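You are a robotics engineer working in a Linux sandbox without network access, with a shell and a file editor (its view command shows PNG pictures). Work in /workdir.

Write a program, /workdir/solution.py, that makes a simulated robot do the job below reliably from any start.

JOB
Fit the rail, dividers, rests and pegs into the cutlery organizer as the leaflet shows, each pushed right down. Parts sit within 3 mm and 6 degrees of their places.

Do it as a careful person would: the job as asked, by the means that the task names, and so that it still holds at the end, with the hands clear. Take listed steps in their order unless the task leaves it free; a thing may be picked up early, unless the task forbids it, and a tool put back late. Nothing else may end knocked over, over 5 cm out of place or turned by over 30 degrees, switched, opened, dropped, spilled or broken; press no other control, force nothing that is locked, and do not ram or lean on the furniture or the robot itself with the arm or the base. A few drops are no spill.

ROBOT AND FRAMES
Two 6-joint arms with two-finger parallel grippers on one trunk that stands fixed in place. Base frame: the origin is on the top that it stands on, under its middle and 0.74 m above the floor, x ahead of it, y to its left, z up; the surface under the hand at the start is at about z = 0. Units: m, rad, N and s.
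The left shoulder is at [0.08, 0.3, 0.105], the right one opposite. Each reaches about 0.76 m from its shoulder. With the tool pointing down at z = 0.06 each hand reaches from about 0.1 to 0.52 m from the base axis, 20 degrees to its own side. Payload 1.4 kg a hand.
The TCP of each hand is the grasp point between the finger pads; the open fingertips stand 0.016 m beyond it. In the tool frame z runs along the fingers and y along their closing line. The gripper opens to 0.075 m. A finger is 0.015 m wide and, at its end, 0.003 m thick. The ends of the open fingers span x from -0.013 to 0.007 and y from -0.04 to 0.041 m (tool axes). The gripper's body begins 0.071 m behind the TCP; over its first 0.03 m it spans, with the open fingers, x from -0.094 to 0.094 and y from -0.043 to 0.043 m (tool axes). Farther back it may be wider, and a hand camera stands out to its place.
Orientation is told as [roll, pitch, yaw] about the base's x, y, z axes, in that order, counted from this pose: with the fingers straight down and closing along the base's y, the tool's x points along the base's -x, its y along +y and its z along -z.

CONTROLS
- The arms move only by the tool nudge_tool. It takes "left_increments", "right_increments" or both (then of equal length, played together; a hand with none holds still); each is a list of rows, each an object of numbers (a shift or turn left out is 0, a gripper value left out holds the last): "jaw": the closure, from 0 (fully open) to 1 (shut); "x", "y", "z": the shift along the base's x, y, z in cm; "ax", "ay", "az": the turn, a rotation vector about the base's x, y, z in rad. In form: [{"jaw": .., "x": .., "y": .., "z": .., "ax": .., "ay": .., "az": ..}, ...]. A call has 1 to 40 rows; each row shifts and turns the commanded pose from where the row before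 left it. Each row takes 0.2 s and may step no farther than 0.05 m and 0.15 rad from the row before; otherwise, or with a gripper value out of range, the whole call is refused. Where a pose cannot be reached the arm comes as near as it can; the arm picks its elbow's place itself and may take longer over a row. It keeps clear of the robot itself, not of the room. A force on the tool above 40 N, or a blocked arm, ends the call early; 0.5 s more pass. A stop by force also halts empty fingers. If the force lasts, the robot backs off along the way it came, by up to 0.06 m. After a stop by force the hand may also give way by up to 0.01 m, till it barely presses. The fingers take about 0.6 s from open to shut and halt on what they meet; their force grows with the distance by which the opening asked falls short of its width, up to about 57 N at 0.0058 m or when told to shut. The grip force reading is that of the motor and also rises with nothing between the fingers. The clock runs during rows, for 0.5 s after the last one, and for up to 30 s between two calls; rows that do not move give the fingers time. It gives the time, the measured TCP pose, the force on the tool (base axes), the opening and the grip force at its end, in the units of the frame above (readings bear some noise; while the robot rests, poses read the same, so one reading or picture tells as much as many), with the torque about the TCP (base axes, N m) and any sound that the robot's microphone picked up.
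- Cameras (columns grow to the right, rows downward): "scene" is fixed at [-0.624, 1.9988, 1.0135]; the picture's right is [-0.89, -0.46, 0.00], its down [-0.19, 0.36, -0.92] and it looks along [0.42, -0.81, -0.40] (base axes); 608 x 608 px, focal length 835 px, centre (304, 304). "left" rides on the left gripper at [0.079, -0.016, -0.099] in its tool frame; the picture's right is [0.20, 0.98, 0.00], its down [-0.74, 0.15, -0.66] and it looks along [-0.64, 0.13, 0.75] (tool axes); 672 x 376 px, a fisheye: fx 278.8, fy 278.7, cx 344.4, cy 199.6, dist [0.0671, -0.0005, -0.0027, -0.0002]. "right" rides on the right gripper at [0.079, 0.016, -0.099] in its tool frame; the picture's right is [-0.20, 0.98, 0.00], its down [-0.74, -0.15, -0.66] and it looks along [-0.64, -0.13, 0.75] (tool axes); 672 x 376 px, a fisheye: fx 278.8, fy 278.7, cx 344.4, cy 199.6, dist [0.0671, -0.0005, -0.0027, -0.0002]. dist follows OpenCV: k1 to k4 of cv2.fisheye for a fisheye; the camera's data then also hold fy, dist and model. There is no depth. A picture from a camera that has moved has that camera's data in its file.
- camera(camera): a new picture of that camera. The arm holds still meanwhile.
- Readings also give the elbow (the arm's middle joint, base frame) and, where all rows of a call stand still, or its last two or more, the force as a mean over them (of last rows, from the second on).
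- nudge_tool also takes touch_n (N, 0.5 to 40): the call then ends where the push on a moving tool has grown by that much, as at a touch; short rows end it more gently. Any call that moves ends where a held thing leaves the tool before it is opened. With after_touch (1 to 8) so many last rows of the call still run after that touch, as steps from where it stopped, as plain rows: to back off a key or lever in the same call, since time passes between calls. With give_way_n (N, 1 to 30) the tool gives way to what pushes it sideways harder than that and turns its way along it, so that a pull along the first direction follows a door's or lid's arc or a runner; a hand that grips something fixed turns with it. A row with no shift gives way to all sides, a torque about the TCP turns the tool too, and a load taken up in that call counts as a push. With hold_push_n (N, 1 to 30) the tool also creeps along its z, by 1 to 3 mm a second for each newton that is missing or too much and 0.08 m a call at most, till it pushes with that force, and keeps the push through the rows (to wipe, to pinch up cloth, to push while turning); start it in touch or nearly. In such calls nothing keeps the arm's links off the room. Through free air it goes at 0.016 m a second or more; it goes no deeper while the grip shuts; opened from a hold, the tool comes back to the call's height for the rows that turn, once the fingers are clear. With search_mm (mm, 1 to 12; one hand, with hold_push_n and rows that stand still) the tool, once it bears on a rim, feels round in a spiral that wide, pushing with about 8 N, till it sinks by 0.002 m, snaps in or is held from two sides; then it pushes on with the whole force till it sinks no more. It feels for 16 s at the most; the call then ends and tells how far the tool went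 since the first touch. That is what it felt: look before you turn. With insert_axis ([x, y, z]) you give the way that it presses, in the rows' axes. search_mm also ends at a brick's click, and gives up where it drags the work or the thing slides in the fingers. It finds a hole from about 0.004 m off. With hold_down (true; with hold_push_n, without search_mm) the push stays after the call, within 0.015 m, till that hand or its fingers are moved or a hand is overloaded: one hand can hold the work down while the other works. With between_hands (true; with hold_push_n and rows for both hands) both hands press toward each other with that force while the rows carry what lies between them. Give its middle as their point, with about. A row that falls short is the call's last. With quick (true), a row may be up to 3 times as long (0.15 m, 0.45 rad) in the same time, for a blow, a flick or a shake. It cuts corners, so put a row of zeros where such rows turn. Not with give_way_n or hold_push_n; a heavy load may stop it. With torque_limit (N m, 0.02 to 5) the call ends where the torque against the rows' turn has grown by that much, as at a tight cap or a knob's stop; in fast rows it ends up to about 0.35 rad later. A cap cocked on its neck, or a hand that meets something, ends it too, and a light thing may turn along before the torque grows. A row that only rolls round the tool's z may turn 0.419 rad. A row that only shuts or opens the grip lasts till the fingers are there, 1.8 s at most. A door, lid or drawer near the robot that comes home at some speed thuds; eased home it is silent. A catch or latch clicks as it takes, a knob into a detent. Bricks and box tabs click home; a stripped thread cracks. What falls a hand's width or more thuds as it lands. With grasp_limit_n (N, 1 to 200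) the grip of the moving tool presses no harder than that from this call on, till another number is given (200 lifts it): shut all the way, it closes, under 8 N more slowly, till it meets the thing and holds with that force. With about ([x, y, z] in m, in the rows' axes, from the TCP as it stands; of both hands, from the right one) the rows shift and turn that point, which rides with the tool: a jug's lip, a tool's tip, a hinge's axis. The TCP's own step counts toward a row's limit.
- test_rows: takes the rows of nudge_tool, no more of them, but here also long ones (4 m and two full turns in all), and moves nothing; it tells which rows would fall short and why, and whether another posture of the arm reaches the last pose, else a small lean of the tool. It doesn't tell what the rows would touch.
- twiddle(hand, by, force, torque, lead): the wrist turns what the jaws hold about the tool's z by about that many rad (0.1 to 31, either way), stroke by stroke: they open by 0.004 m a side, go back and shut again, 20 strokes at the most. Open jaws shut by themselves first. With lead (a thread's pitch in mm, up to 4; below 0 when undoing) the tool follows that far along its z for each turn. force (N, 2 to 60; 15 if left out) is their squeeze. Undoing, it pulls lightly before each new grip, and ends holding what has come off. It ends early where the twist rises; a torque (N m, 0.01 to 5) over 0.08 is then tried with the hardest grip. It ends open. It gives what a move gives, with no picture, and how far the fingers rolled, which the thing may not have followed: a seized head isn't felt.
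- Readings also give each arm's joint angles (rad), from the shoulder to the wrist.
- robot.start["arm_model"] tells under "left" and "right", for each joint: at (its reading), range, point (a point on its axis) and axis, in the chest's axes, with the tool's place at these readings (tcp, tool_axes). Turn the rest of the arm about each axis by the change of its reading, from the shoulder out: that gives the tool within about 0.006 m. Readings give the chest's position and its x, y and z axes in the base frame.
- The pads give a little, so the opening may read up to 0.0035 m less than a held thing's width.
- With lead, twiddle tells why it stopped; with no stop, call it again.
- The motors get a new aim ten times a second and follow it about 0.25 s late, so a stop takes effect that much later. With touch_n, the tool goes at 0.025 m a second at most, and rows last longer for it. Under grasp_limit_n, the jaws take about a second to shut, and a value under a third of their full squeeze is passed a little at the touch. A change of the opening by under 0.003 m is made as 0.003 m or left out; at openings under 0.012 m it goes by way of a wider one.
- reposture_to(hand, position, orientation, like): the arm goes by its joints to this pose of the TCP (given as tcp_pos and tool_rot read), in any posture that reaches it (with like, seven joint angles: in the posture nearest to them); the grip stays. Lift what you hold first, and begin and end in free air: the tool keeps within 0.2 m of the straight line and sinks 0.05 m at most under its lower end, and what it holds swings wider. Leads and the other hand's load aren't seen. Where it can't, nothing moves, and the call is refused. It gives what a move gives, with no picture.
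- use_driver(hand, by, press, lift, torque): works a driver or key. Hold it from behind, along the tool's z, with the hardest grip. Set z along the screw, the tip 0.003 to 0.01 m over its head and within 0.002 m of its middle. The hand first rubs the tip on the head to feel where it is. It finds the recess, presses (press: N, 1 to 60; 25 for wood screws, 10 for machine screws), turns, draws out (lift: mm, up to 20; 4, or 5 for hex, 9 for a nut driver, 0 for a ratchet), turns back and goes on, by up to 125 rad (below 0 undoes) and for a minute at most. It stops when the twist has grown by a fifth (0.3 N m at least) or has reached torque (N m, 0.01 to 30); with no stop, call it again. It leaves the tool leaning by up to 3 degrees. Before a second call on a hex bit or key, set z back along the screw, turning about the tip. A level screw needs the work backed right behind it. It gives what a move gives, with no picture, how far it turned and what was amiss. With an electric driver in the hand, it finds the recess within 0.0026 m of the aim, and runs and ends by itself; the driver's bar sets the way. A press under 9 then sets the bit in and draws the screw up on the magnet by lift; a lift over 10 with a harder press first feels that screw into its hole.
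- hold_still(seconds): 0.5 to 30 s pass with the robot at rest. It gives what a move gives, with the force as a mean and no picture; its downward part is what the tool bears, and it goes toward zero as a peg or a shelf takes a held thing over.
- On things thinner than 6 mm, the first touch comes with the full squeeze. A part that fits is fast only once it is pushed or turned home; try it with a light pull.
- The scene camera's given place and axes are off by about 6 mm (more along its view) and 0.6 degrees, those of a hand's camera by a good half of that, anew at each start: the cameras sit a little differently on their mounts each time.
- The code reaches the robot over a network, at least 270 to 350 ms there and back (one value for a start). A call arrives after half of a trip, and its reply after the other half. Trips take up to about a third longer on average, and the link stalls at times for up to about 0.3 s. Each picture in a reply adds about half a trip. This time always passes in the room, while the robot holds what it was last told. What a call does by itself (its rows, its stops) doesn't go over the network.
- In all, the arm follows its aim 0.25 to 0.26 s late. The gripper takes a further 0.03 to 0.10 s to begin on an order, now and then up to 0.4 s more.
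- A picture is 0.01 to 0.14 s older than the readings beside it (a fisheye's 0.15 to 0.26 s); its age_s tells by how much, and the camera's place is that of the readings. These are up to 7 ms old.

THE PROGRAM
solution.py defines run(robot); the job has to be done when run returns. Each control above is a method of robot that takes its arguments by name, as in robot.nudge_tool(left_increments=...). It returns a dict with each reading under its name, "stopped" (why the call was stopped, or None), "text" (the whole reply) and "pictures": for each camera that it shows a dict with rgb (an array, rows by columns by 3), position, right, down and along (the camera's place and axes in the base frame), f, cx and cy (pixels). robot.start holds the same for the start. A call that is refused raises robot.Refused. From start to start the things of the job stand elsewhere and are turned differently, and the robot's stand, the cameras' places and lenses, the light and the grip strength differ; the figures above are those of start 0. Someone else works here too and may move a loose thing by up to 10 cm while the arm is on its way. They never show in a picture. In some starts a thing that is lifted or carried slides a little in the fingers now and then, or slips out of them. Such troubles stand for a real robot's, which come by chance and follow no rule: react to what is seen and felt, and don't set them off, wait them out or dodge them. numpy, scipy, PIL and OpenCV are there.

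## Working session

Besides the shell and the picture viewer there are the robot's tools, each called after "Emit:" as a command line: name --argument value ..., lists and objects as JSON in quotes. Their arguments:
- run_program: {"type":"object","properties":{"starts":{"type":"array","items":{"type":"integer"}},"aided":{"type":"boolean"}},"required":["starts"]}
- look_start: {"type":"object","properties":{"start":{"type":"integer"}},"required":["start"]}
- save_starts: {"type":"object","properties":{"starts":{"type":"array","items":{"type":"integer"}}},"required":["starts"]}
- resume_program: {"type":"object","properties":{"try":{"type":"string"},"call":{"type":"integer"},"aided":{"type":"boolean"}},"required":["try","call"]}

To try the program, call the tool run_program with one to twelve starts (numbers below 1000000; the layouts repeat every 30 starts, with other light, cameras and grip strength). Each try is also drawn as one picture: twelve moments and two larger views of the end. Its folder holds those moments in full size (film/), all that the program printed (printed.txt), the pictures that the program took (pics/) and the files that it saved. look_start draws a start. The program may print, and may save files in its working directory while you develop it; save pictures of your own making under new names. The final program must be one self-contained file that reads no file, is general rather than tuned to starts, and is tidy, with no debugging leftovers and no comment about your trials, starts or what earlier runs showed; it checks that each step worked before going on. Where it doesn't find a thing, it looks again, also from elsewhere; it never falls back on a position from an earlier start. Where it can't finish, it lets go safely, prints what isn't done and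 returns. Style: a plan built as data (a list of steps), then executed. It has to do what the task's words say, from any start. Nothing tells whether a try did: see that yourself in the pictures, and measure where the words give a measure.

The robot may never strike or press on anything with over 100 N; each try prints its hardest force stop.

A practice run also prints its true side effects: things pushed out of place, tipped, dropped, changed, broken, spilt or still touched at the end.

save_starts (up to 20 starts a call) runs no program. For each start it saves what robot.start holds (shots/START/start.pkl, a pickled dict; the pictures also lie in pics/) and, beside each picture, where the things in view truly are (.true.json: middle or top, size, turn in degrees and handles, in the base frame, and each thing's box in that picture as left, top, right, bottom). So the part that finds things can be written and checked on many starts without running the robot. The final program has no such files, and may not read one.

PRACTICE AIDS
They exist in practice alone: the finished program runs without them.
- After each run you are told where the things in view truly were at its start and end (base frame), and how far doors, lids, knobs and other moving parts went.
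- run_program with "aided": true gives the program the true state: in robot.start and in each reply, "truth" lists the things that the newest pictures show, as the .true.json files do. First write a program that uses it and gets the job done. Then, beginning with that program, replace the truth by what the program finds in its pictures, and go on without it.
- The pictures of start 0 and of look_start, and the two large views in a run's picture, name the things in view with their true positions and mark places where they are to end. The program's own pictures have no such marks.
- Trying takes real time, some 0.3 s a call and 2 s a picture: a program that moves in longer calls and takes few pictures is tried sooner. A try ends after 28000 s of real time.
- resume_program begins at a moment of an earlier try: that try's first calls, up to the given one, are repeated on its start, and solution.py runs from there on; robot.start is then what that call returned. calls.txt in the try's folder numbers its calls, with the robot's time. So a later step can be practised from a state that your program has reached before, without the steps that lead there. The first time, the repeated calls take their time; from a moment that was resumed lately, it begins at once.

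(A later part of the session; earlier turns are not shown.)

View /workdir/pics/a.png

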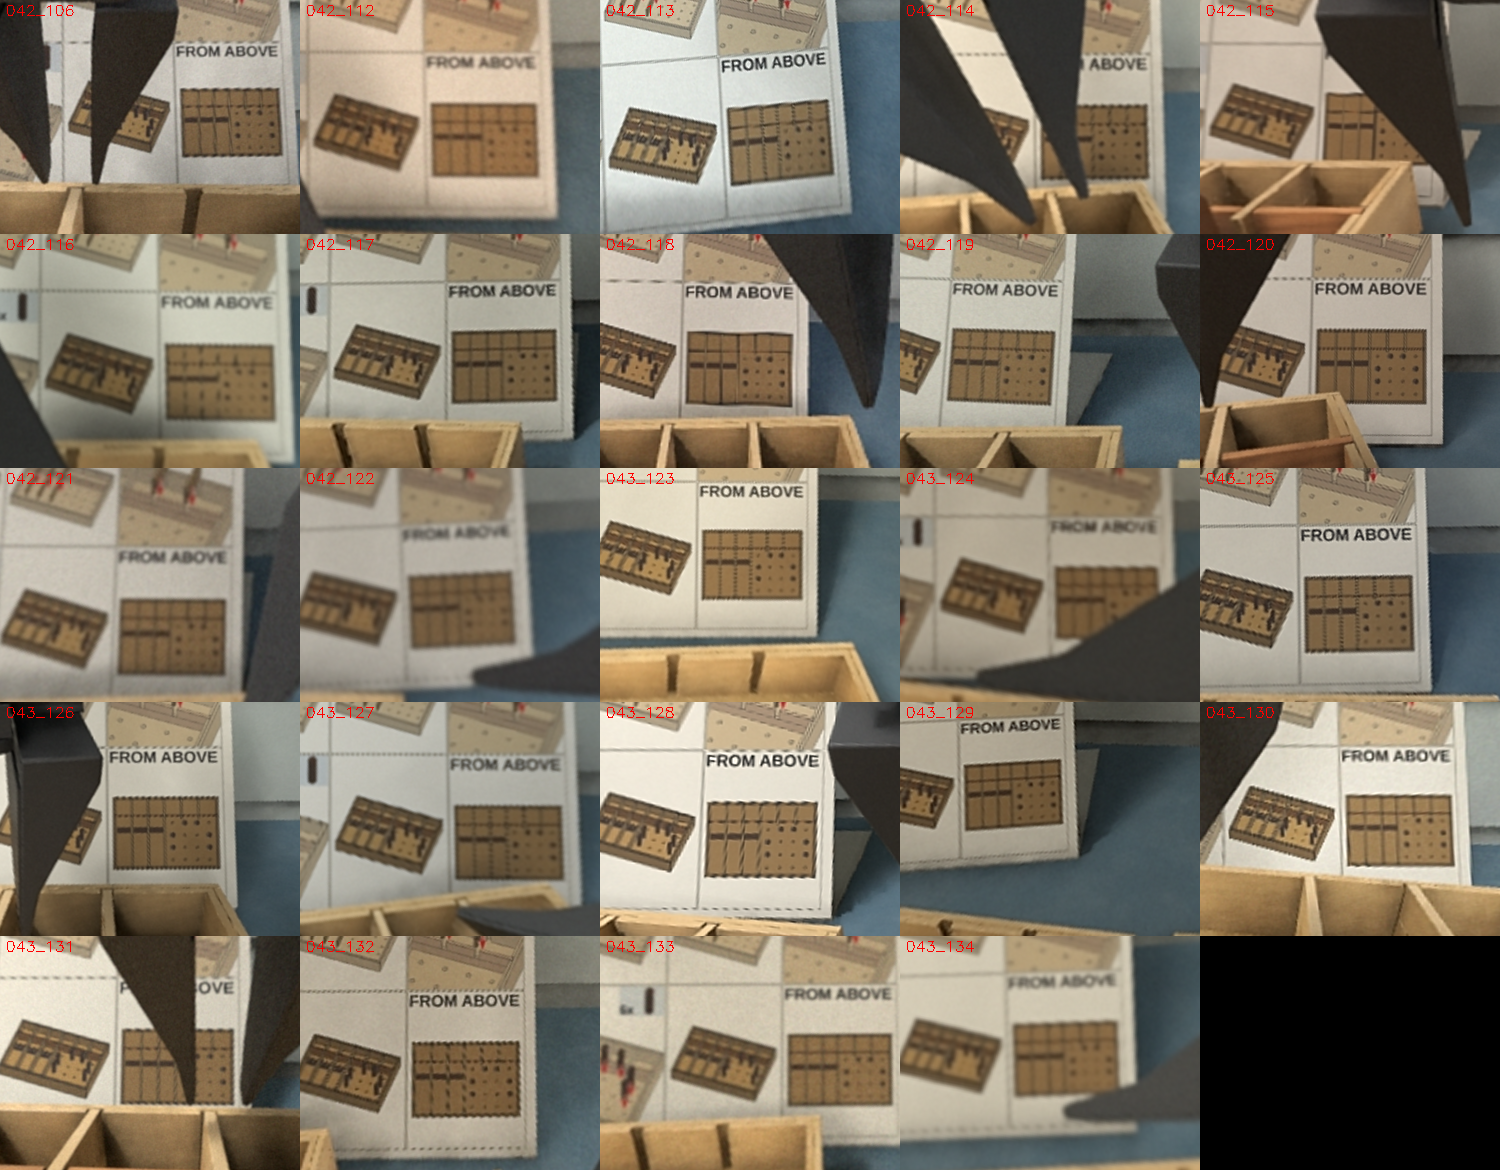

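Emit:
run_program --starts '[135,136,137,138,139,140,141,142,143,144,145,146]' --aided true

```text
start 135: the program ran to its end; ended at 1762 s after 707 calls; force stops 0; side effects: none; picture: runs/044_start135/film.png
truly, at the start (base frame, m): cutlery organizer middle [0.315, 0.315, 0.03], turned 97.0 degrees; cross rail middle [0.36, 0.68, 0.028], turned 0.0 degrees; long divider middle [0.305, 0.64, 0.028], turned 0.0 degrees; long divider middle [0.305, 0.6, 0.028], turned 0.0 degrees; long divider middle [0.305, 0.56, 0.028], turned 0.0 degrees; short divider middle [0.393, 0.015, 0.028], turned 0.0 degrees; short divider middle [0.393, -0.055, 0.028], turned 0.0 degrees; dish peg middle [0.26, 0.035, 0.043], turned -90.0 degrees; dish peg middle [0.26, -0.02, 0.043], turned -90.0 degrees; dish peg middle [0.26, -0.075, 0.043], turned -90.0 degrees; dish peg middle [0.315, 0.035, 0.043], turned -90.0 degrees; dish peg middle [0.315, -0.02, 0.043], turned -90.0 degrees; dish peg middle [0.315, -0.075, 0.043], turned -90.0 degrees; cutlery rest middle [0.031, 0.112, 0.02], turned 151.0 degrees; cutlery rest middle [0.093, -0.016, 0.02], turned -5.0 degrees; leaflet middle [0.582, 0.288, 0.133], turned -90.0 degrees
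truly, at the end (base frame, m): cutlery organizer middle [0.315, 0.315, 0.03], turned 97.0 degrees; cross rail middle [0.254, 0.308, 0.037], turned 97.0 degrees; long divider middle [0.331, 0.195, 0.037], turned -172.0 degrees; long divider middle [0.323, 0.252, 0.037], turned -173.0 degrees; long divider middle [0.316, 0.31, 0.037], turned -173.0 degrees; short divider middle [0.214, 0.422, 0.037], turned -172.0 degrees; short divider middle [0.221, 0.36, 0.037], turned -172.0 degrees; dish peg middle [0.266, 0.42, 0.043], turned 8.0 degrees; dish peg middle [0.321, 0.339, 0.043], turned 82.0 degrees; dish peg middle [0.365, 0.345, 0.043], turned 38.0 degrees; dish peg middle [0.272, 0.377, 0.043], turned -53.0 degrees; dish peg middle [0.304, 0.47, 0.043], turned 97.0 degrees; dish peg middle [0.348, 0.476, 0.043], turned 67.0 degrees; cutlery rest middle [0.31, 0.279, 0.025], turned -83.0 degrees; cutlery rest middle [0.325, 0.163, 0.025], turned -83.0 degrees; cutlery rest middle [0.318, 0.222, 0.025], turned 97.0 degrees
All parts are fitted.
JUDGE OK [1.7 1. ]
cpu 91 pictures 157 troubles 2 vetoes 0 jams 0

start 136: the program ran to its end; ended at 1755 s after 702 calls; force stops 0; side effects: none; picture: runs/044_start136/film.png
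truly, at the start (base frame, m): cutlery organizer middle [0.267, 0.205, 0.03], turned -92.0 degrees; cross rail middle [0.36, 0.58, 0.028], turned 0.0 degrees; long divider middle [0.305, 0.54, 0.028], turned 0.0 degrees; long divider middle [0.305, 0.5, 0.028], turned 0.0 degrees; long divider middle [0.305, 0.46, 0.028], turned 0.0 degrees; short divider middle [0.393, -0.085, 0.028], turned 0.0 degrees; short divider middle [0.393, -0.155, 0.028], turned 0.0 degrees; dish peg middle [0.26, -0.065, 0.043], turned -90.0 degrees; dish peg middle [0.26, -0.12, 0.043], turned -90.0 degrees; dish peg middle [0.26, -0.175, 0.043], turned -90.0 degrees; dish peg middle [0.315, -0.065, 0.043], turned -90.0 degrees; dish peg middle [0.315, -0.12, 0.043], turned -90.0 degrees; dish peg middle [0.315, -0.175, 0.043], turned -90.0 degrees; cutlery rest middle [0.2, -0.06, 0.025], turned -90.0 degrees; cutlery rest middle [0.149, -0.136, 0.02], turned 162.0 degrees; cutlery rest middle [0.08, -0.146, 0.02], turned -22.0 degrees
truly, at the end (base frame, m): cutlery organizer middle [0.267, 0.205, 0.03], turned -92.0 degrees; cross rail middle [0.329, 0.203, 0.037], turned -92.0 degrees; long divider middle [0.267, 0.211, 0.037], turned -2.0 degrees; long divider middle [0.269, 0.269, 0.037], turned -2.0 degrees; long divider middle [0.27, 0.327, 0.037], turned -2.0 degrees; short divider middle [0.352, 0.146, 0.037], turned -2.0 degrees; short divider middle [0.352, 0.085, 0.037], turned -1.0 degrees; dish peg middle [0.3, 0.138, 0.043], turned -1.0 degrees; dish peg middle [0.258, 0.183, 0.043], turned -106.0 degrees; dish peg middle [0.214, 0.184, 0.043], turned -91.0 degrees; dish peg middle [0.299, 0.093, 0.043], turned -2.0 degrees; dish peg middle [0.253, 0.051, 0.043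], turned -77.0 degrees; dish peg middle [0.21, 0.053, 0.043], turned -33.0 degrees; cutlery rest middle [0.281, 0.357, 0.025], turned 88.0 degrees; cutlery rest middle [0.28, 0.298, 0.025], turned -92.0 degrees; cutlery rest middle [0.278, 0.24, 0.025], turned -92.0 degrees
All parts are fitted.
JUDGE OK [1.9 1. ]
cpu 88 pictures 143 troubles 0 vetoes 0 jams 0

start 137: the program ran to its end; ended at 2129 s after 868 calls; force stops 0; side effects: none; picture: runs/044_start137/film.png
truly, at the start (base frame, m): cutlery organizer middle [0.344, 0.195, 0.03], turned -94.0 degrees; cross rail middle [0.36, 0.58, 0.028], turned 0.0 degrees; long divider middle [0.305, 0.54, 0.028], turned 0.0 degrees; long divider middle [0.305, 0.5, 0.028], turned 0.0 degrees; long divider middle [0.305, 0.46, 0.028], turned 0.0 degrees; short divider middle [0.393, -0.085, 0.028], turned 0.0 degrees; short divider middle [0.393, -0.155, 0.028], turned 0.0 degrees; dish peg middle [0.26, -0.065, 0.043], turned -90.0 degrees; dish peg middle [0.26, -0.12, 0.043], turned -90.0 degrees; dish peg middle [0.26, -0.175, 0.043], turned -90.0 degrees; dish peg middle [0.315, -0.065, 0.043], turned -90.0 degrees; dish peg middle [0.315, -0.12, 0.043], turned -90.0 degrees; dish peg middle [0.315, -0.175, 0.043], turned -90.0 degrees; cutlery rest middle [0.161, -0.059, 0.02], turned 137.0 degrees; cutlery rest middle [0.148, -0.149, 0.02], turned 165.0 degrees; cutlery rest middle [0.261, -0.323, 0.02], turned -80.0 degrees
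truly, at the end (base frame, m): cutlery organizer middle [0.344, 0.195, 0.03], turned -94.0 degrees; cross rail middle [0.407, 0.19, 0.037], turned -94.0 degrees; long divider middle [0.346, 0.2, 0.037], turned -4.0 degrees; long divider middle [0.35, 0.259, 0.037], turned -4.0 degrees; long divider middle [0.353, 0.316, 0.037], turned -4.0 degrees; short divider middle [0.428, 0.133, 0.037], turned -4.0 degrees; short divider middle [0.424, 0.071, 0.037], turned -4.0 degrees; dish peg middle [0.375, 0.126, 0.043], turned -4.0 degrees; dish peg middle [0.334, 0.173, 0.043], turned -108.0 degrees; dish peg middle [0.325, 0.041, 0.043], turned -4.0 degrees; dish peg middle [0.372, 0.082, 0.043], turned -18.0 degrees; dish peg middle [0.291, 0.176, 0.043], turned -109.0 degrees; dish peg middle [0.281, 0.044, 0.043], turned -35.0 degrees; cutlery rest middle [0.357, 0.229, 0.025], turned 86.0 degrees; cutlery rest middle [0.365, 0.346, 0.025], turned -94.0 degrees; cutlery rest middle [0.361, 0.286, 0.025], turned -94.0 degrees
All parts are fitted.
JUDGE OK [1.9 0. ]
cpu 107 pictures 177 troubles 0 vetoes 0 jams 7

start 138: the program ran to its end; ended at 1639 s after 669 calls; force stops 0; side effects: none; picture: runs/044_start138/film.png
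truly, at the start (base frame, m): cutlery organizer middle [0.325, 0.003, 0.03], turned -86.0 degrees; cross rail middle [0.36, 0.38, 0.028], turned 0.0 degrees; long divider middle [0.305, 0.34, 0.028], turned 0.0 degrees; long divider middle [0.305, 0.3, 0.028], turned 0.0 degrees; long divider middle [0.305, 0.26, 0.028], turned 0.0 degrees; short divider middle [0.393, -0.285, 0.028], turned 0.0 degrees; short divider middle [0.393, -0.355, 0.028], turned 0.0 degrees; dish peg middle [0.26, -0.265, 0.043], turned -90.0 degrees; dish peg middle [0.26, -0.32, 0.043], turned -90.0 degrees; dish peg middle [0.26, -0.375, 0.043], turned -90.0 degrees; dish peg middle [0.315, -0.265, 0.043], turned -90.0 degrees; dish peg middle [0.315, -0.32, 0.043], turned -90.0 degrees; dish peg middle [0.315, -0.375, 0.043], turned -90.0 degrees; cutlery rest middle [0.004, -0.121, 0.02], turned 80.0 degrees; cutlery rest middle [0.132, -0.204, 0.02], turned 17.0 degrees; cutlery rest middle [0.193, -0.48, 0.02], turned -177.0 degrees
truly, at the end (base frame, m): cutlery organizer middle [0.325, 0.003, 0.03], turned -86.0 degrees; cross rail middle [0.386, 0.007, 0.037], turned -86.0 degrees; long divider middle [0.32, 0.066, 0.037], turned 4.0 degrees; long divider middle [0.324, 0.009, 0.037], turned 4.0 degrees; long divider middle [0.317, 0.124, 0.037], turned 4.0 degrees; short divider middle [0.416, -0.047, 0.037], turned 4.0 degrees; short divider middle [0.419, -0.109, 0.037], turned 4.0 degrees; dish peg middle [0.283, -0.155, 0.043], turned -10.0 degrees; dish peg middle [0.275, -0.024, 0.043], turned -11.0 degrees; dish peg middle [0.328, -0.152, 0.043], turned 64.0 degrees; dish peg middle [0.366, -0.061, 0.043], turned -56.0 degrees; dish peg middle [0.368, -0.105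, 0.043], turned -71.0 degrees; dish peg middle [0.319, -0.02, 0.043], turned 18.0 degrees; cutlery rest middle [0.329, 0.096, 0.025], turned 93.0 degrees; cutlery rest middle [0.333, 0.038, 0.025], turned -86.0 degrees; cutlery rest middle [0.325, 0.155, 0.025], turned -87.0 degrees
All parts are fitted.
JUDGE OK [1.6 1. ]
cpu 84 pictures 139 troubles 0 vetoes 0 jams 0

start 139: the program ran to its end; ended at 1724 s after 685 calls; force stops 0; side effects: none; picture: runs/044_start139/film.png
truly, at the start (base frame, m): cutlery organizer middle [0.291, 0.159, 0.03], turned -95.0 degrees; cross rail middle [0.36, 0.53, 0.028], turned 0.0 degrees; long divider middle [0.305, 0.49, 0.028], turned 0.0 degrees; long divider middle [0.305, 0.45, 0.028], turned 0.0 degrees; long divider middle [0.305, 0.41, 0.028], turned 0.0 degrees; short divider middle [0.393, -0.135, 0.028], turned 0.0 degrees; short divider middle [0.393, -0.205, 0.028], turned 0.0 degrees; dish peg middle [0.26, -0.115, 0.043], turned -90.0 degrees; dish peg middle [0.26, -0.17, 0.043], turned -90.0 degrees; dish peg middle [0.26, -0.225, 0.043], turned -90.0 degrees; dish peg middle [0.315, -0.115, 0.043], turned -90.0 degrees; dish peg middle [0.315, -0.17, 0.043], turned -90.0 degrees; dish peg middle [0.315, -0.225, 0.043], turned -90.0 degrees; cutlery rest middle [0.077, -0.059, 0.02], turned -124.0 degrees; cutlery rest middle [0.238, -0.337, 0.02], turned -153.0 degrees; leaflet middle [0.566, 0.13, 0.133], turned -91.0 degrees
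truly, at the end (base frame, m): cutlery organizer middle [0.291, 0.159, 0.03], turned -95.0 degrees; cross rail middle [0.353, 0.153, 0.037], turned -95.0 degrees; long divider middle [0.293, 0.164, 0.037], turned -5.0 degrees; long divider middle [0.302, 0.28, 0.037], turned -5.0 degrees; long divider middle [0.298, 0.223, 0.037], turned -5.0 degrees; short divider middle [0.369, 0.034, 0.037], turned -4.0 degrees; short divider middle [0.374, 0.095, 0.037], turned -5.0 degrees; dish peg middle [0.321, 0.089, 0.043], turned -4.0 degrees; dish peg middle [0.281, 0.137, 0.043], turned -109.0 degrees; dish peg middle [0.226, 0.01, 0.043], turned -19.0 degrees; dish peg middle [0.318, 0.046, 0.043], turned -171.0 degrees; dish peg middle [0.27, 0.006, 0.043], turned -81.0 degrees; dish peg middle [0.237, 0.141, 0.043], turned -4.0 degrees; cutlery rest middle [0.314, 0.31, 0.025], turned 85.0 degrees; cutlery rest middle [0.309, 0.25, 0.025], turned -95.0 degrees; cutlery rest middle [0.305, 0.193, 0.025], turned -96.0 degrees
All parts are fitted.
JUDGE OK [1.8 1. ]
cpu 90 pictures 141 troubles 0 vetoes 0 jams 0

start 140: the program ran to its end; ended at 1647 s after 673 calls; force stops 0; side effects: none; picture: runs/044_start140/film.png
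truly, at the start (base frame, m): cutlery organizer middle [0.337, 0.3, 0.03], turned -94.0 degrees; cross rail middle [0.36, 0.68, 0.028], turned 0.0 degrees; long divider middle [0.305, 0.64, 0.028], turned 0.0 degrees; long divider middle [0.305, 0.6, 0.028], turned 0.0 degrees; long divider middle [0.305, 0.56, 0.028], turned 0.0 degrees; short divider middle [0.393, 0.015, 0.028], turned 0.0 degrees; short divider middle [0.393, -0.055, 0.028], turned 0.0 degrees; dish peg middle [0.26, 0.035, 0.043], turned -90.0 degrees; dish peg middle [0.26, -0.02, 0.043], turned -90.0 degrees; dish peg middle [0.26, -0.075, 0.043], turned -90.0 degrees; dish peg middle [0.315, 0.035, 0.043], turned -90.0 degrees; dish peg middle [0.315, -0.02, 0.043], turned -90.0 degrees; dish peg middle [0.315, -0.075, 0.043], turned -90.0 degrees; cutlery rest middle [0.009, 0.121, 0.02], turned -34.0 degrees; cutlery rest middle [0.2, -0.02, 0.025], turned -90.0 degrees; cutlery rest middle [0.104, -0.037, 0.02], turned -59.0 degrees
truly, at the end (base frame, m): cutlery organizer middle [0.337, 0.3, 0.03], turned -94.0 degrees; cross rail middle [0.399, 0.296, 0.037], turned -94.0 degrees; long divider middle [0.339, 0.306, 0.037], turned -4.0 degrees; long divider middle [0.342, 0.364, 0.037], turned -4.0 degrees; long divider middle [0.345, 0.421, 0.037], turned -4.0 degrees; short divider middle [0.422, 0.238, 0.037], turned -3.0 degrees; short divider middle [0.417, 0.176, 0.037], turned -4.0 degrees; dish peg middle [0.368, 0.231, 0.043], turned -4.0 degrees; dish peg middle [0.327, 0.279, 0.043], turned -78.0 degrees; dish peg middle [0.283, 0.281, 0.043], turned -93.0 degrees; dish peg middle [0.365, 0.187, 0.043], turned -3.0 degrees; dish peg middle [0.319, 0.146, 0.043],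 turned -94.0 degrees; dish peg middle [0.274, 0.149, 0.043], turned -124.0 degrees; cutlery rest middle [0.35, 0.334, 0.025], turned 86.0 degrees; cutlery rest middle [0.357, 0.451, 0.025], turned 86.0 degrees; cutlery rest middle [0.353, 0.393, 0.025], turned 86.0 degrees
All parts are fitted.
JUDGE OK [1.6 1. ]
cpu 96 pictures 149 troubles 0 vetoes 0 jams 0

start 141: the program ran to its end; ended at 1740 s after 737 calls; force stops 0; side effects: none; picture: runs/044_start141/film.png
truly, at the start (base frame, m): cutlery organizer middle [0.294, 0.119, 0.03], turned -102.0 degrees; cross rail middle [0.36, 0.48, 0.028], turned 0.0 degrees; long divider middle [0.305, 0.44, 0.028], turned 0.0 degrees; long divider middle [0.305, 0.4, 0.028], turned 0.0 degrees; long divider middle [0.305, 0.36, 0.028], turned 0.0 degrees; short divider middle [0.393, -0.185, 0.028], turned 0.0 degrees; short divider middle [0.393, -0.255, 0.028], turned 0.0 degrees; dish peg middle [0.26, -0.165, 0.043], turned -90.0 degrees; dish peg middle [0.26, -0.22, 0.043], turned -90.0 degrees; dish peg middle [0.26, -0.275, 0.043], turned -90.0 degrees; dish peg middle [0.315, -0.165, 0.043], turned -90.0 degrees; dish peg middle [0.315, -0.22, 0.043], turned -90.0 degrees; dish peg middle [0.315, -0.275, 0.043], turned -90.0 degrees; cutlery rest middle [0.036, -0.08, 0.02], turned 38.0 degrees; cutlery rest middle [0.119, -0.132, 0.02], turned -177.0 degrees; cutlery rest middle [0.239, -0.4, 0.02], turned 174.0 degrees
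truly, at the end (base frame, m): cutlery organizer middle [0.294, 0.119, 0.03], turned -102.0 degrees; cross rail middle [0.355, 0.105, 0.037], turned -102.0 degrees; long divider middle [0.32, 0.238, 0.037], turned -12.0 degrees; long divider middle [0.308, 0.181, 0.037], turned -12.0 degrees; long divider middle [0.296, 0.124, 0.037], turned -12.0 degrees; short divider middle [0.356, -0.014, 0.037], turned -12.0 degrees; short divider middle [0.369, 0.046, 0.037], turned -12.0 degrees; dish peg middle [0.254, -0.031, 0.043], turned -87.0 degrees; dish peg middle [0.238, 0.108, 0.043], turned -87.0 degrees; dish peg middle [0.211, -0.022, 0.043], turned -12.0 degrees; dish peg middle [0.282, 0.099, 0.043], turned -12.0 degrees; dish peg middle [0.306, 0.004, 0.043], turned -116.0 degrees; dish peg middle [0.316, 0.046, 0.043], turned -102.0 degrees; cutlery rest middle [0.312, 0.151, 0.025], turned 78.0 degrees; cutlery rest middle [0.336, 0.266, 0.025], turned -102.0 degrees; cutlery rest middle [0.324, 0.207, 0.025], turned -101.0 degrees
All parts are fitted.
JUDGE OK [1.3 1. ]
cpu 93 pictures 151 troubles 2 vetoes 24 jams 2

start 142: the program ran to its end; ended at 1931 s after 782 calls; force stops 0; side effects: none; picture: runs/044_start142/film.png
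truly, at the start (base frame, m): cutlery organizer middle [0.313, 0.095, 0.03], turned -95.0 degrees; cross rail middle [0.36, 0.48, 0.028], turned 0.0 degrees; long divider middle [0.305, 0.44, 0.028], turned 0.0 degrees; long divider middle [0.305, 0.4, 0.028], turned 0.0 degrees; long divider middle [0.305, 0.36, 0.028], turned 0.0 degrees; short divider middle [0.393, -0.185, 0.028], turned 0.0 degrees; short divider middle [0.393, -0.255, 0.028], turned 0.0 degrees; dish peg middle [0.26, -0.165, 0.043], turned -90.0 degrees; dish peg middle [0.26, -0.22, 0.043], turned -90.0 degrees; dish peg middle [0.26, -0.275, 0.043], turned -90.0 degrees; dish peg middle [0.315, -0.165, 0.043], turned -90.0 degrees; dish peg middle [0.315, -0.22, 0.043], turned -90.0 degrees; dish peg middle [0.315, -0.275, 0.043], turned -90.0 degrees; cutlery rest middle [0.129, -0.169, 0.009], turned -57.0 degrees; cutlery rest middle [0.264, -0.388, 0.02], turned -155.0 degrees; leaflet middle [0.596, 0.068, 0.133], turned -93.0 degrees
truly, at the end (base frame, m): cutlery organizer middle [0.313, 0.095, 0.03], turned -95.0 degrees; cross rail middle [0.375, 0.089, 0.037], turned -95.0 degrees; long divider middle [0.32, 0.158, 0.037], turned -5.0 degrees; long divider middle [0.325, 0.216, 0.037], turned -5.0 degrees; long divider middle [0.314, 0.1, 0.037], turned -5.0 degrees; short divider middle [0.39, -0.03, 0.037], turned -5.0 degrees; short divider middle [0.395, 0.031, 0.037], turned -5.0 degrees; dish peg middle [0.291, -0.058, 0.043], turned -81.0 degrees; dish peg middle [0.259, 0.077, 0.043], turned -81.0 degrees; dish peg middle [0.247, -0.054, 0.043], turned 9.0 degrees; dish peg middle [0.303, 0.073, 0.043], turned -5.0 degrees; dish peg middle [0.338, -0.019, 0.043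], turned -108.0 degrees; dish peg middle [0.343, 0.025, 0.043], turned -95.0 degrees; cutlery rest middle [0.326, 0.129, 0.025], turned 85.0 degrees; cutlery rest middle [0.337, 0.246, 0.025], turned 85.0 degrees; cutlery rest middle [0.332, 0.187, 0.025], turned -96.0 degrees
All parts are fitted.
JUDGE OK [1.6 1. ]
cpu 106 pictures 159 troubles 0 vetoes 0 jams 4

start 143: the program ran to its end; ended at 1527 s after 641 calls; force stops 0; side effects: none; picture: runs/044_start143/film.png
truly, at the start (base frame, m): cutlery organizer middle [0.293, -0.241, 0.03], turned -91.0 degrees; cross rail middle [0.31, 0.13, 0.028], turned 0.0 degrees; long divider middle [0.255, 0.09, 0.028], turned 0.0 degrees; long divider middle [0.255, 0.05, 0.028], turned 0.0 degrees; long divider middle [0.255, 0.01, 0.028], turned 0.0 degrees; short divider middle [0.343, -0.535, 0.028], turned 0.0 degrees; short divider middle [0.343, -0.605, 0.028], turned 0.0 degrees; dish peg middle [0.21, -0.515, 0.043], turned -90.0 degrees; dish peg middle [0.21, -0.57, 0.043], turned -90.0 degrees; dish peg middle [0.21, -0.625, 0.043], turned -90.0 degrees; dish peg middle [0.265, -0.515, 0.043], turned -90.0 degrees; dish peg middle [0.265, -0.57, 0.043], turned -90.0 degrees; dish peg middle [0.265, -0.625, 0.043], turned -90.0 degrees; cutlery rest middle [0.017, -0.458, 0.02], turned -93.0 degrees; cutlery rest middle [0.15, -0.57, 0.025], turned -90.0 degrees; cutlery rest middle [-0.008, -0.629, 0.02], turned 163.0 degrees
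truly, at the end (base frame, m): cutlery organizer middle [0.293, -0.241, 0.03], turned -91.0 degrees; cross rail middle [0.354, -0.241, 0.037], turned -91.0 degrees; long divider middle [0.293, -0.235, 0.037], turned 0.0 degrees; long divider middle [0.293, -0.177, 0.037], turned 0.0 degrees; long divider middle [0.294, -0.119, 0.037], turned 0.0 degrees; short divider middle [0.379, -0.297, 0.037], turned -1.0 degrees; short divider middle [0.378, -0.36, 0.037], turned -1.0 degrees; dish peg middle [0.283, -0.395, 0.043], turned -120.0 degrees; dish peg middle [0.328, -0.308, 0.043], turned 0.0 degrees; dish peg middle [0.239, -0.395, 0.043], turned -121.0 degrees; dish peg middle [0.284, -0.264, 0.043], turned 13.0 degrees; dish peg middle [0.327, -0.352, 0.043], turned -1.0 degrees; dish peg middle [0.24, -0.263, 0.043], turned -1.0 degrees; cutlery rest middle [0.303, -0.206, 0.025], turned 89.0 degrees; cutlery rest middle [0.304, -0.089, 0.025], turned 90.0 degrees; cutlery rest middle [0.303, -0.148, 0.025], turned -91.0 degrees
All parts are fitted.
JUDGE OK [1.7 1. ]
cpu 82 pictures 138 troubles 0 vetoes 0 jams 0

start 144: the program ran to its end; ended at 1681 s after 693 calls; force stops 0; side effects: none; picture: runs/044_start144/film.png
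truly, at the start (base frame, m): cutlery organizer middle [0.334, 0.313, 0.03], turned -85.0 degrees; cross rail middle [0.36, 0.68, 0.028], turned 0.0 degrees; long divider middle [0.305, 0.64, 0.028], turned 0.0 degrees; long divider middle [0.305, 0.6, 0.028], turned 0.0 degrees; long divider middle [0.305, 0.56, 0.028], turned 0.0 degrees; short divider middle [0.393, 0.015, 0.028], turned 0.0 degrees; short divider middle [0.393, -0.055, 0.028], turned 0.0 degrees; dish peg middle [0.26, 0.035, 0.043], turned -90.0 degrees; dish peg middle [0.26, -0.02, 0.043], turned -90.0 degrees; dish peg middle [0.26, -0.075, 0.043], turned -90.0 degrees; dish peg middle [0.315, 0.035, 0.043], turned -90.0 degrees; dish peg middle [0.315, -0.02, 0.043], turned -90.0 degrees; dish peg middle [0.315, -0.075, 0.043], turned -90.0 degrees; cutlery rest middle [0.113, 0.174, 0.02], turned -163.0 degrees; cutlery rest middle [0.054, 0.115, 0.02], turned 39.0 degrees; cutlery rest middle [0.087, -0.116, 0.02], turned -64.0 degrees
truly, at the end (base frame, m): cutlery organizer middle [0.335, 0.313, 0.03], turned -85.0 degrees; cross rail middle [0.396, 0.318, 0.037], turned -85.0 degrees; long divider middle [0.334, 0.319, 0.037], turned 5.0 degrees; long divider middle [0.329, 0.377, 0.037], turned 5.0 degrees; long divider middle [0.324, 0.434, 0.037], turned 5.0 degrees; short divider middle [0.426, 0.265, 0.037], turned 5.0 degrees; short divider middle [0.432, 0.204, 0.037], turned 5.0 degrees; dish peg middle [0.376, 0.25, 0.043], turned 6.0 degrees; dish peg middle [0.328, 0.29, 0.043], turned -84.0 degrees; dish peg middle [0.284, 0.286, 0.043], turned -84.0 degrees; dish peg middle [0.38, 0.206, 0.043], turned 5.0 degrees; dish peg middle [0.34, 0.158, 0.043], turned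 -85.0 degrees; dish peg middle [0.296, 0.154, 0.043], turned -116.0 degrees; cutlery rest middle [0.342, 0.348, 0.025], turned -85.0 degrees; cutlery rest middle [0.331, 0.466, 0.025], turned -85.0 degrees; cutlery rest middle [0.336, 0.406, 0.025], turned 95.0 degrees
All parts are fitted.
JUDGE OK [1.1 0. ]
cpu 86 pictures 146 troubles 0 vetoes 0 jams 0

start 145: the program ran to its end; ended at 1867 s after 752 calls; force stops 0; side effects: none; picture: runs/044_start145/film.png
truly, at the start (base frame, m): cutlery organizer middle [0.325, 0.111, 0.03], turned -89.0 degrees; cross rail middle [0.36, 0.48, 0.028], turned 0.0 degrees; long divider middle [0.305, 0.44, 0.028], turned 0.0 degrees; long divider middle [0.305, 0.4, 0.028], turned 0.0 degrees; long divider middle [0.305, 0.36, 0.028], turned 0.0 degrees; short divider middle [0.393, -0.185, 0.028], turned 0.0 degrees; short divider middle [0.393, -0.255, 0.028], turned 0.0 degrees; dish peg middle [0.26, -0.165, 0.043], turned -90.0 degrees; dish peg middle [0.26, -0.22, 0.043], turned -90.0 degrees; dish peg middle [0.26, -0.275, 0.043], turned -90.0 degrees; dish peg middle [0.315, -0.165, 0.043], turned -90.0 degrees; dish peg middle [0.315, -0.22, 0.043], turned -90.0 degrees; dish peg middle [0.315, -0.275, 0.043], turned -90.0 degrees; cutlery rest middle [0.243, -0.106, 0.009], turned 175.0 degrees; cutlery rest middle [0.114, -0.149, 0.02], turned 80.0 degrees; cutlery rest middle [0.326, -0.39, 0.02], turned -129.0 degrees
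truly, at the end (base frame, m): cutlery organizer middle [0.325, 0.111, 0.03], turned -89.0 degrees; cross rail middle [0.387, 0.113, 0.037], turned -89.0 degrees; long divider middle [0.325, 0.117, 0.037], turned 1.0 degrees; long divider middle [0.323, 0.233, 0.037], turned 1.0 degrees; long divider middle [0.324, 0.176, 0.037], turned 1.0 degrees; short divider middle [0.414, 0.057, 0.037], turned 1.0 degrees; short divider middle [0.414, -0.005, 0.037], turned 1.0 degrees; dish peg middle [0.319, -0.043, 0.043], turned -75.0 degrees; dish peg middle [0.273, 0.088, 0.043], turned -75.0 degrees; dish peg middle [0.275, -0.044, 0.043], turned 1.0 degrees; dish peg middle [0.317, 0.089, 0.043], turned 0.0 degrees; dish peg middle [0.363, 0.002, 0.043], turned -103.0 degrees; dish peg middle [0.362, 0.045, 0.043], turned -89.0 degrees; cutlery rest middle [0.335, 0.147, 0.025], turned 91.0 degrees; cutlery rest middle [0.333, 0.264, 0.025], turned 92.0 degrees; cutlery rest middle [0.333, 0.205, 0.025], turned -89.0 degrees
All parts are fitted.
JUDGE OK [1. 1.]
cpu 114 pictures 156 troubles 1 vetoes 0 jams 0

start 146: the program ran to its end; ended at 2088 s after 827 calls; force stops 0; side effects: none; picture: runs/044_start146/film.png
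truly, at the start (base frame, m): cutlery organizer middle [0.331, 0.18, 0.03], turned -89.0 degrees; cross rail middle [0.36, 0.53, 0.028], turned 0.0 degrees; long divider middle [0.305, 0.49, 0.028], turned 0.0 degrees; long divider middle [0.305, 0.45, 0.028], turned 0.0 degrees; long divider middle [0.305, 0.41, 0.028], turned 0.0 degrees; short divider middle [0.393, -0.135, 0.028], turned 0.0 degrees; short divider middle [0.393, -0.205, 0.028], turned 0.0 degrees; dish peg middle [0.26, -0.115, 0.043], turned -90.0 degrees; dish peg middle [0.26, -0.17, 0.043], turned -90.0 degrees; dish peg middle [0.26, -0.225, 0.043], turned -90.0 degrees; dish peg middle [0.315, -0.115, 0.043], turned -90.0 degrees; dish peg middle [0.315, -0.17, 0.043], turned -90.0 degrees; dish peg middle [0.315, -0.225, 0.043], turned -90.0 degrees; cutlery rest middle [0.124, -0.032, 0.02], turned -59.0 degrees; cutlery rest middle [0.122, -0.138, 0.02], turned 151.0 degrees; cutlery rest middle [0.146, -0.252, 0.02], turned 64.0 degrees
truly, at the end (base frame, m): cutlery organizer middle [0.331, 0.18, 0.03], turned -89.0 degrees; cross rail middle [0.394, 0.181, 0.037], turned -89.0 degrees; long divider middle [0.332, 0.185, 0.037], turned 1.0 degrees; long divider middle [0.33, 0.244, 0.037], turned 1.0 degrees; long divider middle [0.33, 0.302, 0.037], turned 1.0 degrees; short divider middle [0.421, 0.125, 0.037], turned 1.0 degrees; short divider middle [0.422, 0.063, 0.037], turned 1.0 degrees; dish peg middle [0.368, 0.113, 0.043], turned 1.0 degrees; dish peg middle [0.324, 0.157, 0.043], turned -104.0 degrees; dish peg middle [0.281, 0.025, 0.043], turned -13.0 degrees; dish peg middle [0.369, 0.069, 0.043], turned -31.0 degrees; dish peg middle [0.325, 0.025, 0.043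], turned -75.0 degrees; dish peg middle [0.279, 0.156, 0.043], turned -14.0 degrees; cutlery rest middle [0.339, 0.332, 0.025], turned 91.0 degrees; cutlery rest middle [0.34, 0.273, 0.025], turned 91.0 degrees; cutlery rest middle [0.341, 0.215, 0.025], turned -89.0 degrees
All parts are fitted.
JUDGE OK [1.6 0. ]
cpu 105 pictures 172 troubles 0 vetoes 0 jams 7
```

```bash
cd /workdir; for s in 135 137 141 142 145 146; do echo "## $s"; grep -E "=====|TROUBLE raised|STOP|FEEL|JAM" runs/044_start$s/trace.txt | cut -c1-150 | awk '/=====/{h=$0;next}{if(h){print h;h=""};print}' | head -24; done
```

```text
## 135
[160 t395 p37] fit =========== long divider 2
[171 t425 p41] TROUBLE raised the left arm is at the end of its reach
[204 t500 p45] fit =========== long divider 3
[215 t531 p49] TROUBLE raised the left arm is at the end of its reach
## 137
[376 t916 p76] fit =========== rest 1
[419 t1024 p83] FEEL -7.1
[427 t1041 p85] jammed JAM
[437 t1063 p87] jammed JAM
[447 t1085 p89] jammed JAM
[457 t1106 p91] jammed JAM
[570 t1390 p111] fit =========== rest 3
[645 t1582 p125] jammed JAM
[659 t1610 p128] fit =========== peg 1
[683 t1674 p134] jammed JAM
[700 t1712 p137] fit =========== peg 2
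[721 t1767 p143] jammed JAM
## 141
[317 t757 p65] fit =========== rest 1
[351 t842 p72] jammed JAM
[358 t857 p74] jammed JAM
[375 t893 p77] fit =========== rest 2
[389 t899 p77] TROUBLE raised no free way for the right arm
[465 t1093 p92] fit =========== rest 3
[479 t1102 p92] TROUBLE raised no free way for the right arm
## 142
[336 t818 p64] fit =========== rest 1
[378 t931 p71] FEEL -2.1
[385 t945 p73] jammed JAM
[398 t974 p76] jammed JAM
[406 t991 p78] jammed JAM
[413 t1005 p80] jammed JAM
## 145
[436 t1059 p85] fit =========== rest 3
[441 t1082 p86] TROUBLE raised the rest isn't where it was
## 146
[364 t912 p74] fit =========== rest 1
[402 t1011 p81] FEEL -1.8
[410 t1029 p83] jammed JAM
[424 t1058 p86] fit =========== rest 2
[464 t1163 p93] FEEL -2.6
[471 t1178 p95] jammed JAM
[479 t1195 p97] jammed JAM
[486 t1210 p99] jammed JAM
[496 t1232 p101] jammed JAM
[695 t1754 p142] fit =========== peg 4
[718 t1819 p148] jammed JAM
[734 t1855 p151] fit =========== peg 5
[760 t1925 p157] jammed JAM
```

```bash
cd /workdir; f(){ awk -F'[][ ]' -v a=$2 -v b=$3 '$2>=a && $2<=b' runs/044_start$1/trace.txt | grep -E "pick|thread gate 10|FEEL|destin" | sed -e 's/thread gate 10//' | cut -c1-190; }; f 137 376 475; echo; f 142 336 430; echo; f 146 424 520; echo; awk -F'[][ ]' '$2>=436 && $2<=470' runs/044_start145/trace.txt | cut -c1-160 | head -24
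```

```text
[376 t916 p76] pick rest left cost 8.6 at [ 156.5 -143.5    9.9] tool [ 0.  0. 23.] tilt 0.40
[386 t941 p79] pick done, slid [ 0.5  1.3 -0.   1.   0.1 -2.8] w17.3
[386 t941 p79] destination organizer [365.6 355.   15.3]
[418 t1024 p82]  try [0. 0. 0.] read [0.3 0.2 2.2 0.3 0.  2.2] F[-2.5  0.1 11.7] lag -0 met [0.3 0.3 2.6 0.3 0.  2.6] [0, 1]
[419 t1024 p83] FEEL -7.1
[426 t1041 p84]  try [0. 0. 0.] read [0.1 0.3 9.5 0.1 0.1 9.4] F[ 0.2 -0.6 12.3] lag -2 met [ 1.2  0.4  9.8  1.2  0.2 10. ] [0, 1]
[436 t1063 p86]  try [-0.5 -0.1  0. ] read [0.4 0.  9.3 0.4 0.  9.5] F[ 0.9 -2.3  9.7] lag 5 met [1.  0.3 9.4 1.  0.3 9.7] [0, 1]
[446 t1085 p88]  try [-0.7 -0.2 -0. ] read [1.2 0.3 8.9 1.2 0.2 9.1] F[-0.1 -1.5  9.3] lag 5 met [1.3 0.2 9.4 1.3 0.1 9.6] [0, 1]
[456 t1106 p90]  try [-0.7 -0.2 -0. ] read [ 0.7 -0.2  8.4  0.7 -0.3  9. ] F[ 1.4 -2.6  8.2] lag 12 met [ 0.5 -0.2  9.2  0.5 -0.3  9.5] [0, 1]

[336 t818 p64] pick rest left cost 14.0 at [ 19.  -97.    9.9] tool [ 0.  0. 27.] tilt 0.70
[348 t855 p67] pick done, slid [ 1.   0.7 -0.1  1.2 -0.  -1.4] w17.3
[351 t864 p67] destination organizer [342.1 232.8  15.4]
[377 t931 p70]  try [0. 0. 0.] read [-1.4  0.8  7.6 -1.4  1.1  7.1] F[-1.5  2.   8.5] lag -12 met [-0.7  1.   8.2 -0.7  1.2  8. ] [0, 1]
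[378 t931 p71] FEEL -2.1
[384 t945 p72]  try [0. 0. 0.] read [-1.7  0.8  9.4 -1.7  1.2  8.8] F[-1.5  1.7  9.1] lag -11 met [-0.9  0.7 10.4 -0.9  0.7 10.2] [0, 1]
[397 t974 p75]  try [ 0.2 -0.3 -0. ] read [-1.2 -0.4  9.4 -1.2 -0.2  8.6] F[ 3.   4.4 11. ] lag -18 met [-0.3  0.4  9.2 -0.3  0.5  9. ] [0, 1]
[405 t991 p77]  try [ 0.5 -0.7  0. ] read [-0.7 -0.9  9.5 -0.8 -0.5  8.7] F[ 2.   4.4 13.4] lag -19 met [-0.1 -1.1  9.6 -0.1 -1.1  9.2] [0, 1]
[412 t1005 p79]  try [ 1.2 -0.   0. ] read [ 0.4  0.1 10.   0.4  0.4  9.4] F[2.1 3.6 7.2] lag -12 met [ 0.6  0.3 10.4  0.6  0.1 10.3] [0, 1]

[424 t1058 p86] pick rest left cost 8.7 at [ 118.7 -141.6   10. ] tool [ 6. -0. 23.] tilt 0.30
[434 t1084 p89] pick done, slid [ 0.7 -0.4 -0.1 -1.8  0.6  0.2] w17.3
[434 t1084 p89] destination organizer [347.3 263.8  15.2]
[463 t1163 p92]  try [0. 0. 0.] read [-1.1  0.2  6.4 -1.1  0.2  6.3] F[-0.2  0.8  9.4] lag -1 met [-0.1  0.1  7.  -0.1  0.3  7. ] [0, 1]
[464 t1163 p93] FEEL -2.6
[470 t1178 p94]  try [0. 0. 0.] read [-0.2  0.5  9.1 -0.2  0.7  9.3] F[-1.4  0.8  9.1] lag 4 met [-0.4  0.9  9.5 -0.4  1.   9.8] [0, 1]
[478 t1195 p96]  try [ 0.1 -0.4 -0. ] read [0.1 0.7 9.7 0.1 0.8 9.8] F[ 1.3 -0.5 13.4] lag 3 met [ 0.1  0.9  9.9  0.1  1.  10. ] [0, 1]
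[485 t1210 p98]  try [ 0.1 -0.6  0. ] read [-0.2  0.6  9.  -0.2  0.7  9.1] F[-2.1  0.8  9.1] lag 3 met [1.  0.1 9.5 1.  0.2 9.6] [0, 1]
[495 t1232 p100]  try [-0.4 -0.7 -0. ] read [-1.   0.5  9.2 -1.   0.6  9. ] F[ 0.8  0.  13.1] lag -3 met [-1.  -0.1 10.3 -1.   0.  10.2] [0, 1]
[520 t1298 p103]  try [ 0.1 -1.1  0. ] read [-0.  -0.6 -0.7 -0.  -0.3 -0.9] F[-0.1 -0.4  9.2] lag -4 met [-0.6 -1.1  0.6 -0.6 -1.   0.3] [0, 1]

[436 t1059 p85]    fit organizer 0.86 n900 c4 [0.3 0.3 1.1 0.1 0.1 0. ]  
[436 t1059 p85]    fit rest 0.88 n43 c0 [ 0.3 -0.1  0.  -0.  -0.  -0.1]  
[436 t1059 p85] fit =========== rest 3
[436 t1059 p85] plan 
[436 t1059 p85] pick rest left cost 49.2 at [ 243.9 -123.3    7.2] tool [ 0. 10. 12.] tilt 1.20
[441 t1082 p86]    fit organizer 0.87 n670 c2 [ 0.8  0.6  0.7  0.2 -0.2  0. ]  
[441 t1082 p86]    fit board 0.72 n899 c7 [-0.7  0.1  0.7 -0.1  0.2 -0.1]  
[441 t1082 p86]    fit rest 0.00 n0 c0 [ 0.  0.  0.  0. -0.  0.]  REJECT
[441 t1082 p86] TROUBLE raised the rest isn't where it was
[441 t1082 p86] TROUBLE in pick the rest isn't where it was
[441 t1082 p86] find rest
[441 t1082 p86] find_part rest [ 243.9 -123.2    7.2]
[444 t1090 p87]    fit board 0.72 n900 c4 [-0.8 -0.2  2.3 -0.3  0.2  0. ]  
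[444 t1090 p87] examine [ 242.7 -111.    20. ]
[449 t1105 p88]    fit organizer 0.82 n900 c8 [ 0.2 -3.4 -1.5 -0.4 -0.1  0.2]  
[449 t1105 p88]    fit board 0.76 n900 c2 [-0.  -0.3  0.3 -0.   0.1 -0. ]  
[449 t1105 p88]    fit rest 0.68 n251 c1 [-1.5 -0.1  0.6  0.   4.9 -0. ]  
[452 t1112 p89]    fit organizer 0.88 n900 c1 [-0.2  0.6  0.4  0.1  0.1  0. ]  
[452 t1112 p89]    fit board 0.86 n900 c3 [ 0.1  0.2  0.2 -0.  -0.  -0. ]  
[452 t1112 p89]    fit rest 0.81 n179 c5 [-0.4  0.2 -0.4  0.   0.1  0.1]  
[452 t1112 p89] examine -> True None [ 242.5 -123.9    9. ] tilt 90
[452 t1112 p89] plan 
[452 t1112 p89] pick rest left cost 53.8 at [ 242.5 -123.9    9. ] tool [ 0. 10. 12.] tilt 1.35
[457 t1132 p90]    fit organizer 0.87 n717 c2 [ 0.9  0.3  0.5  0.2 -0.2  0. ]  
```

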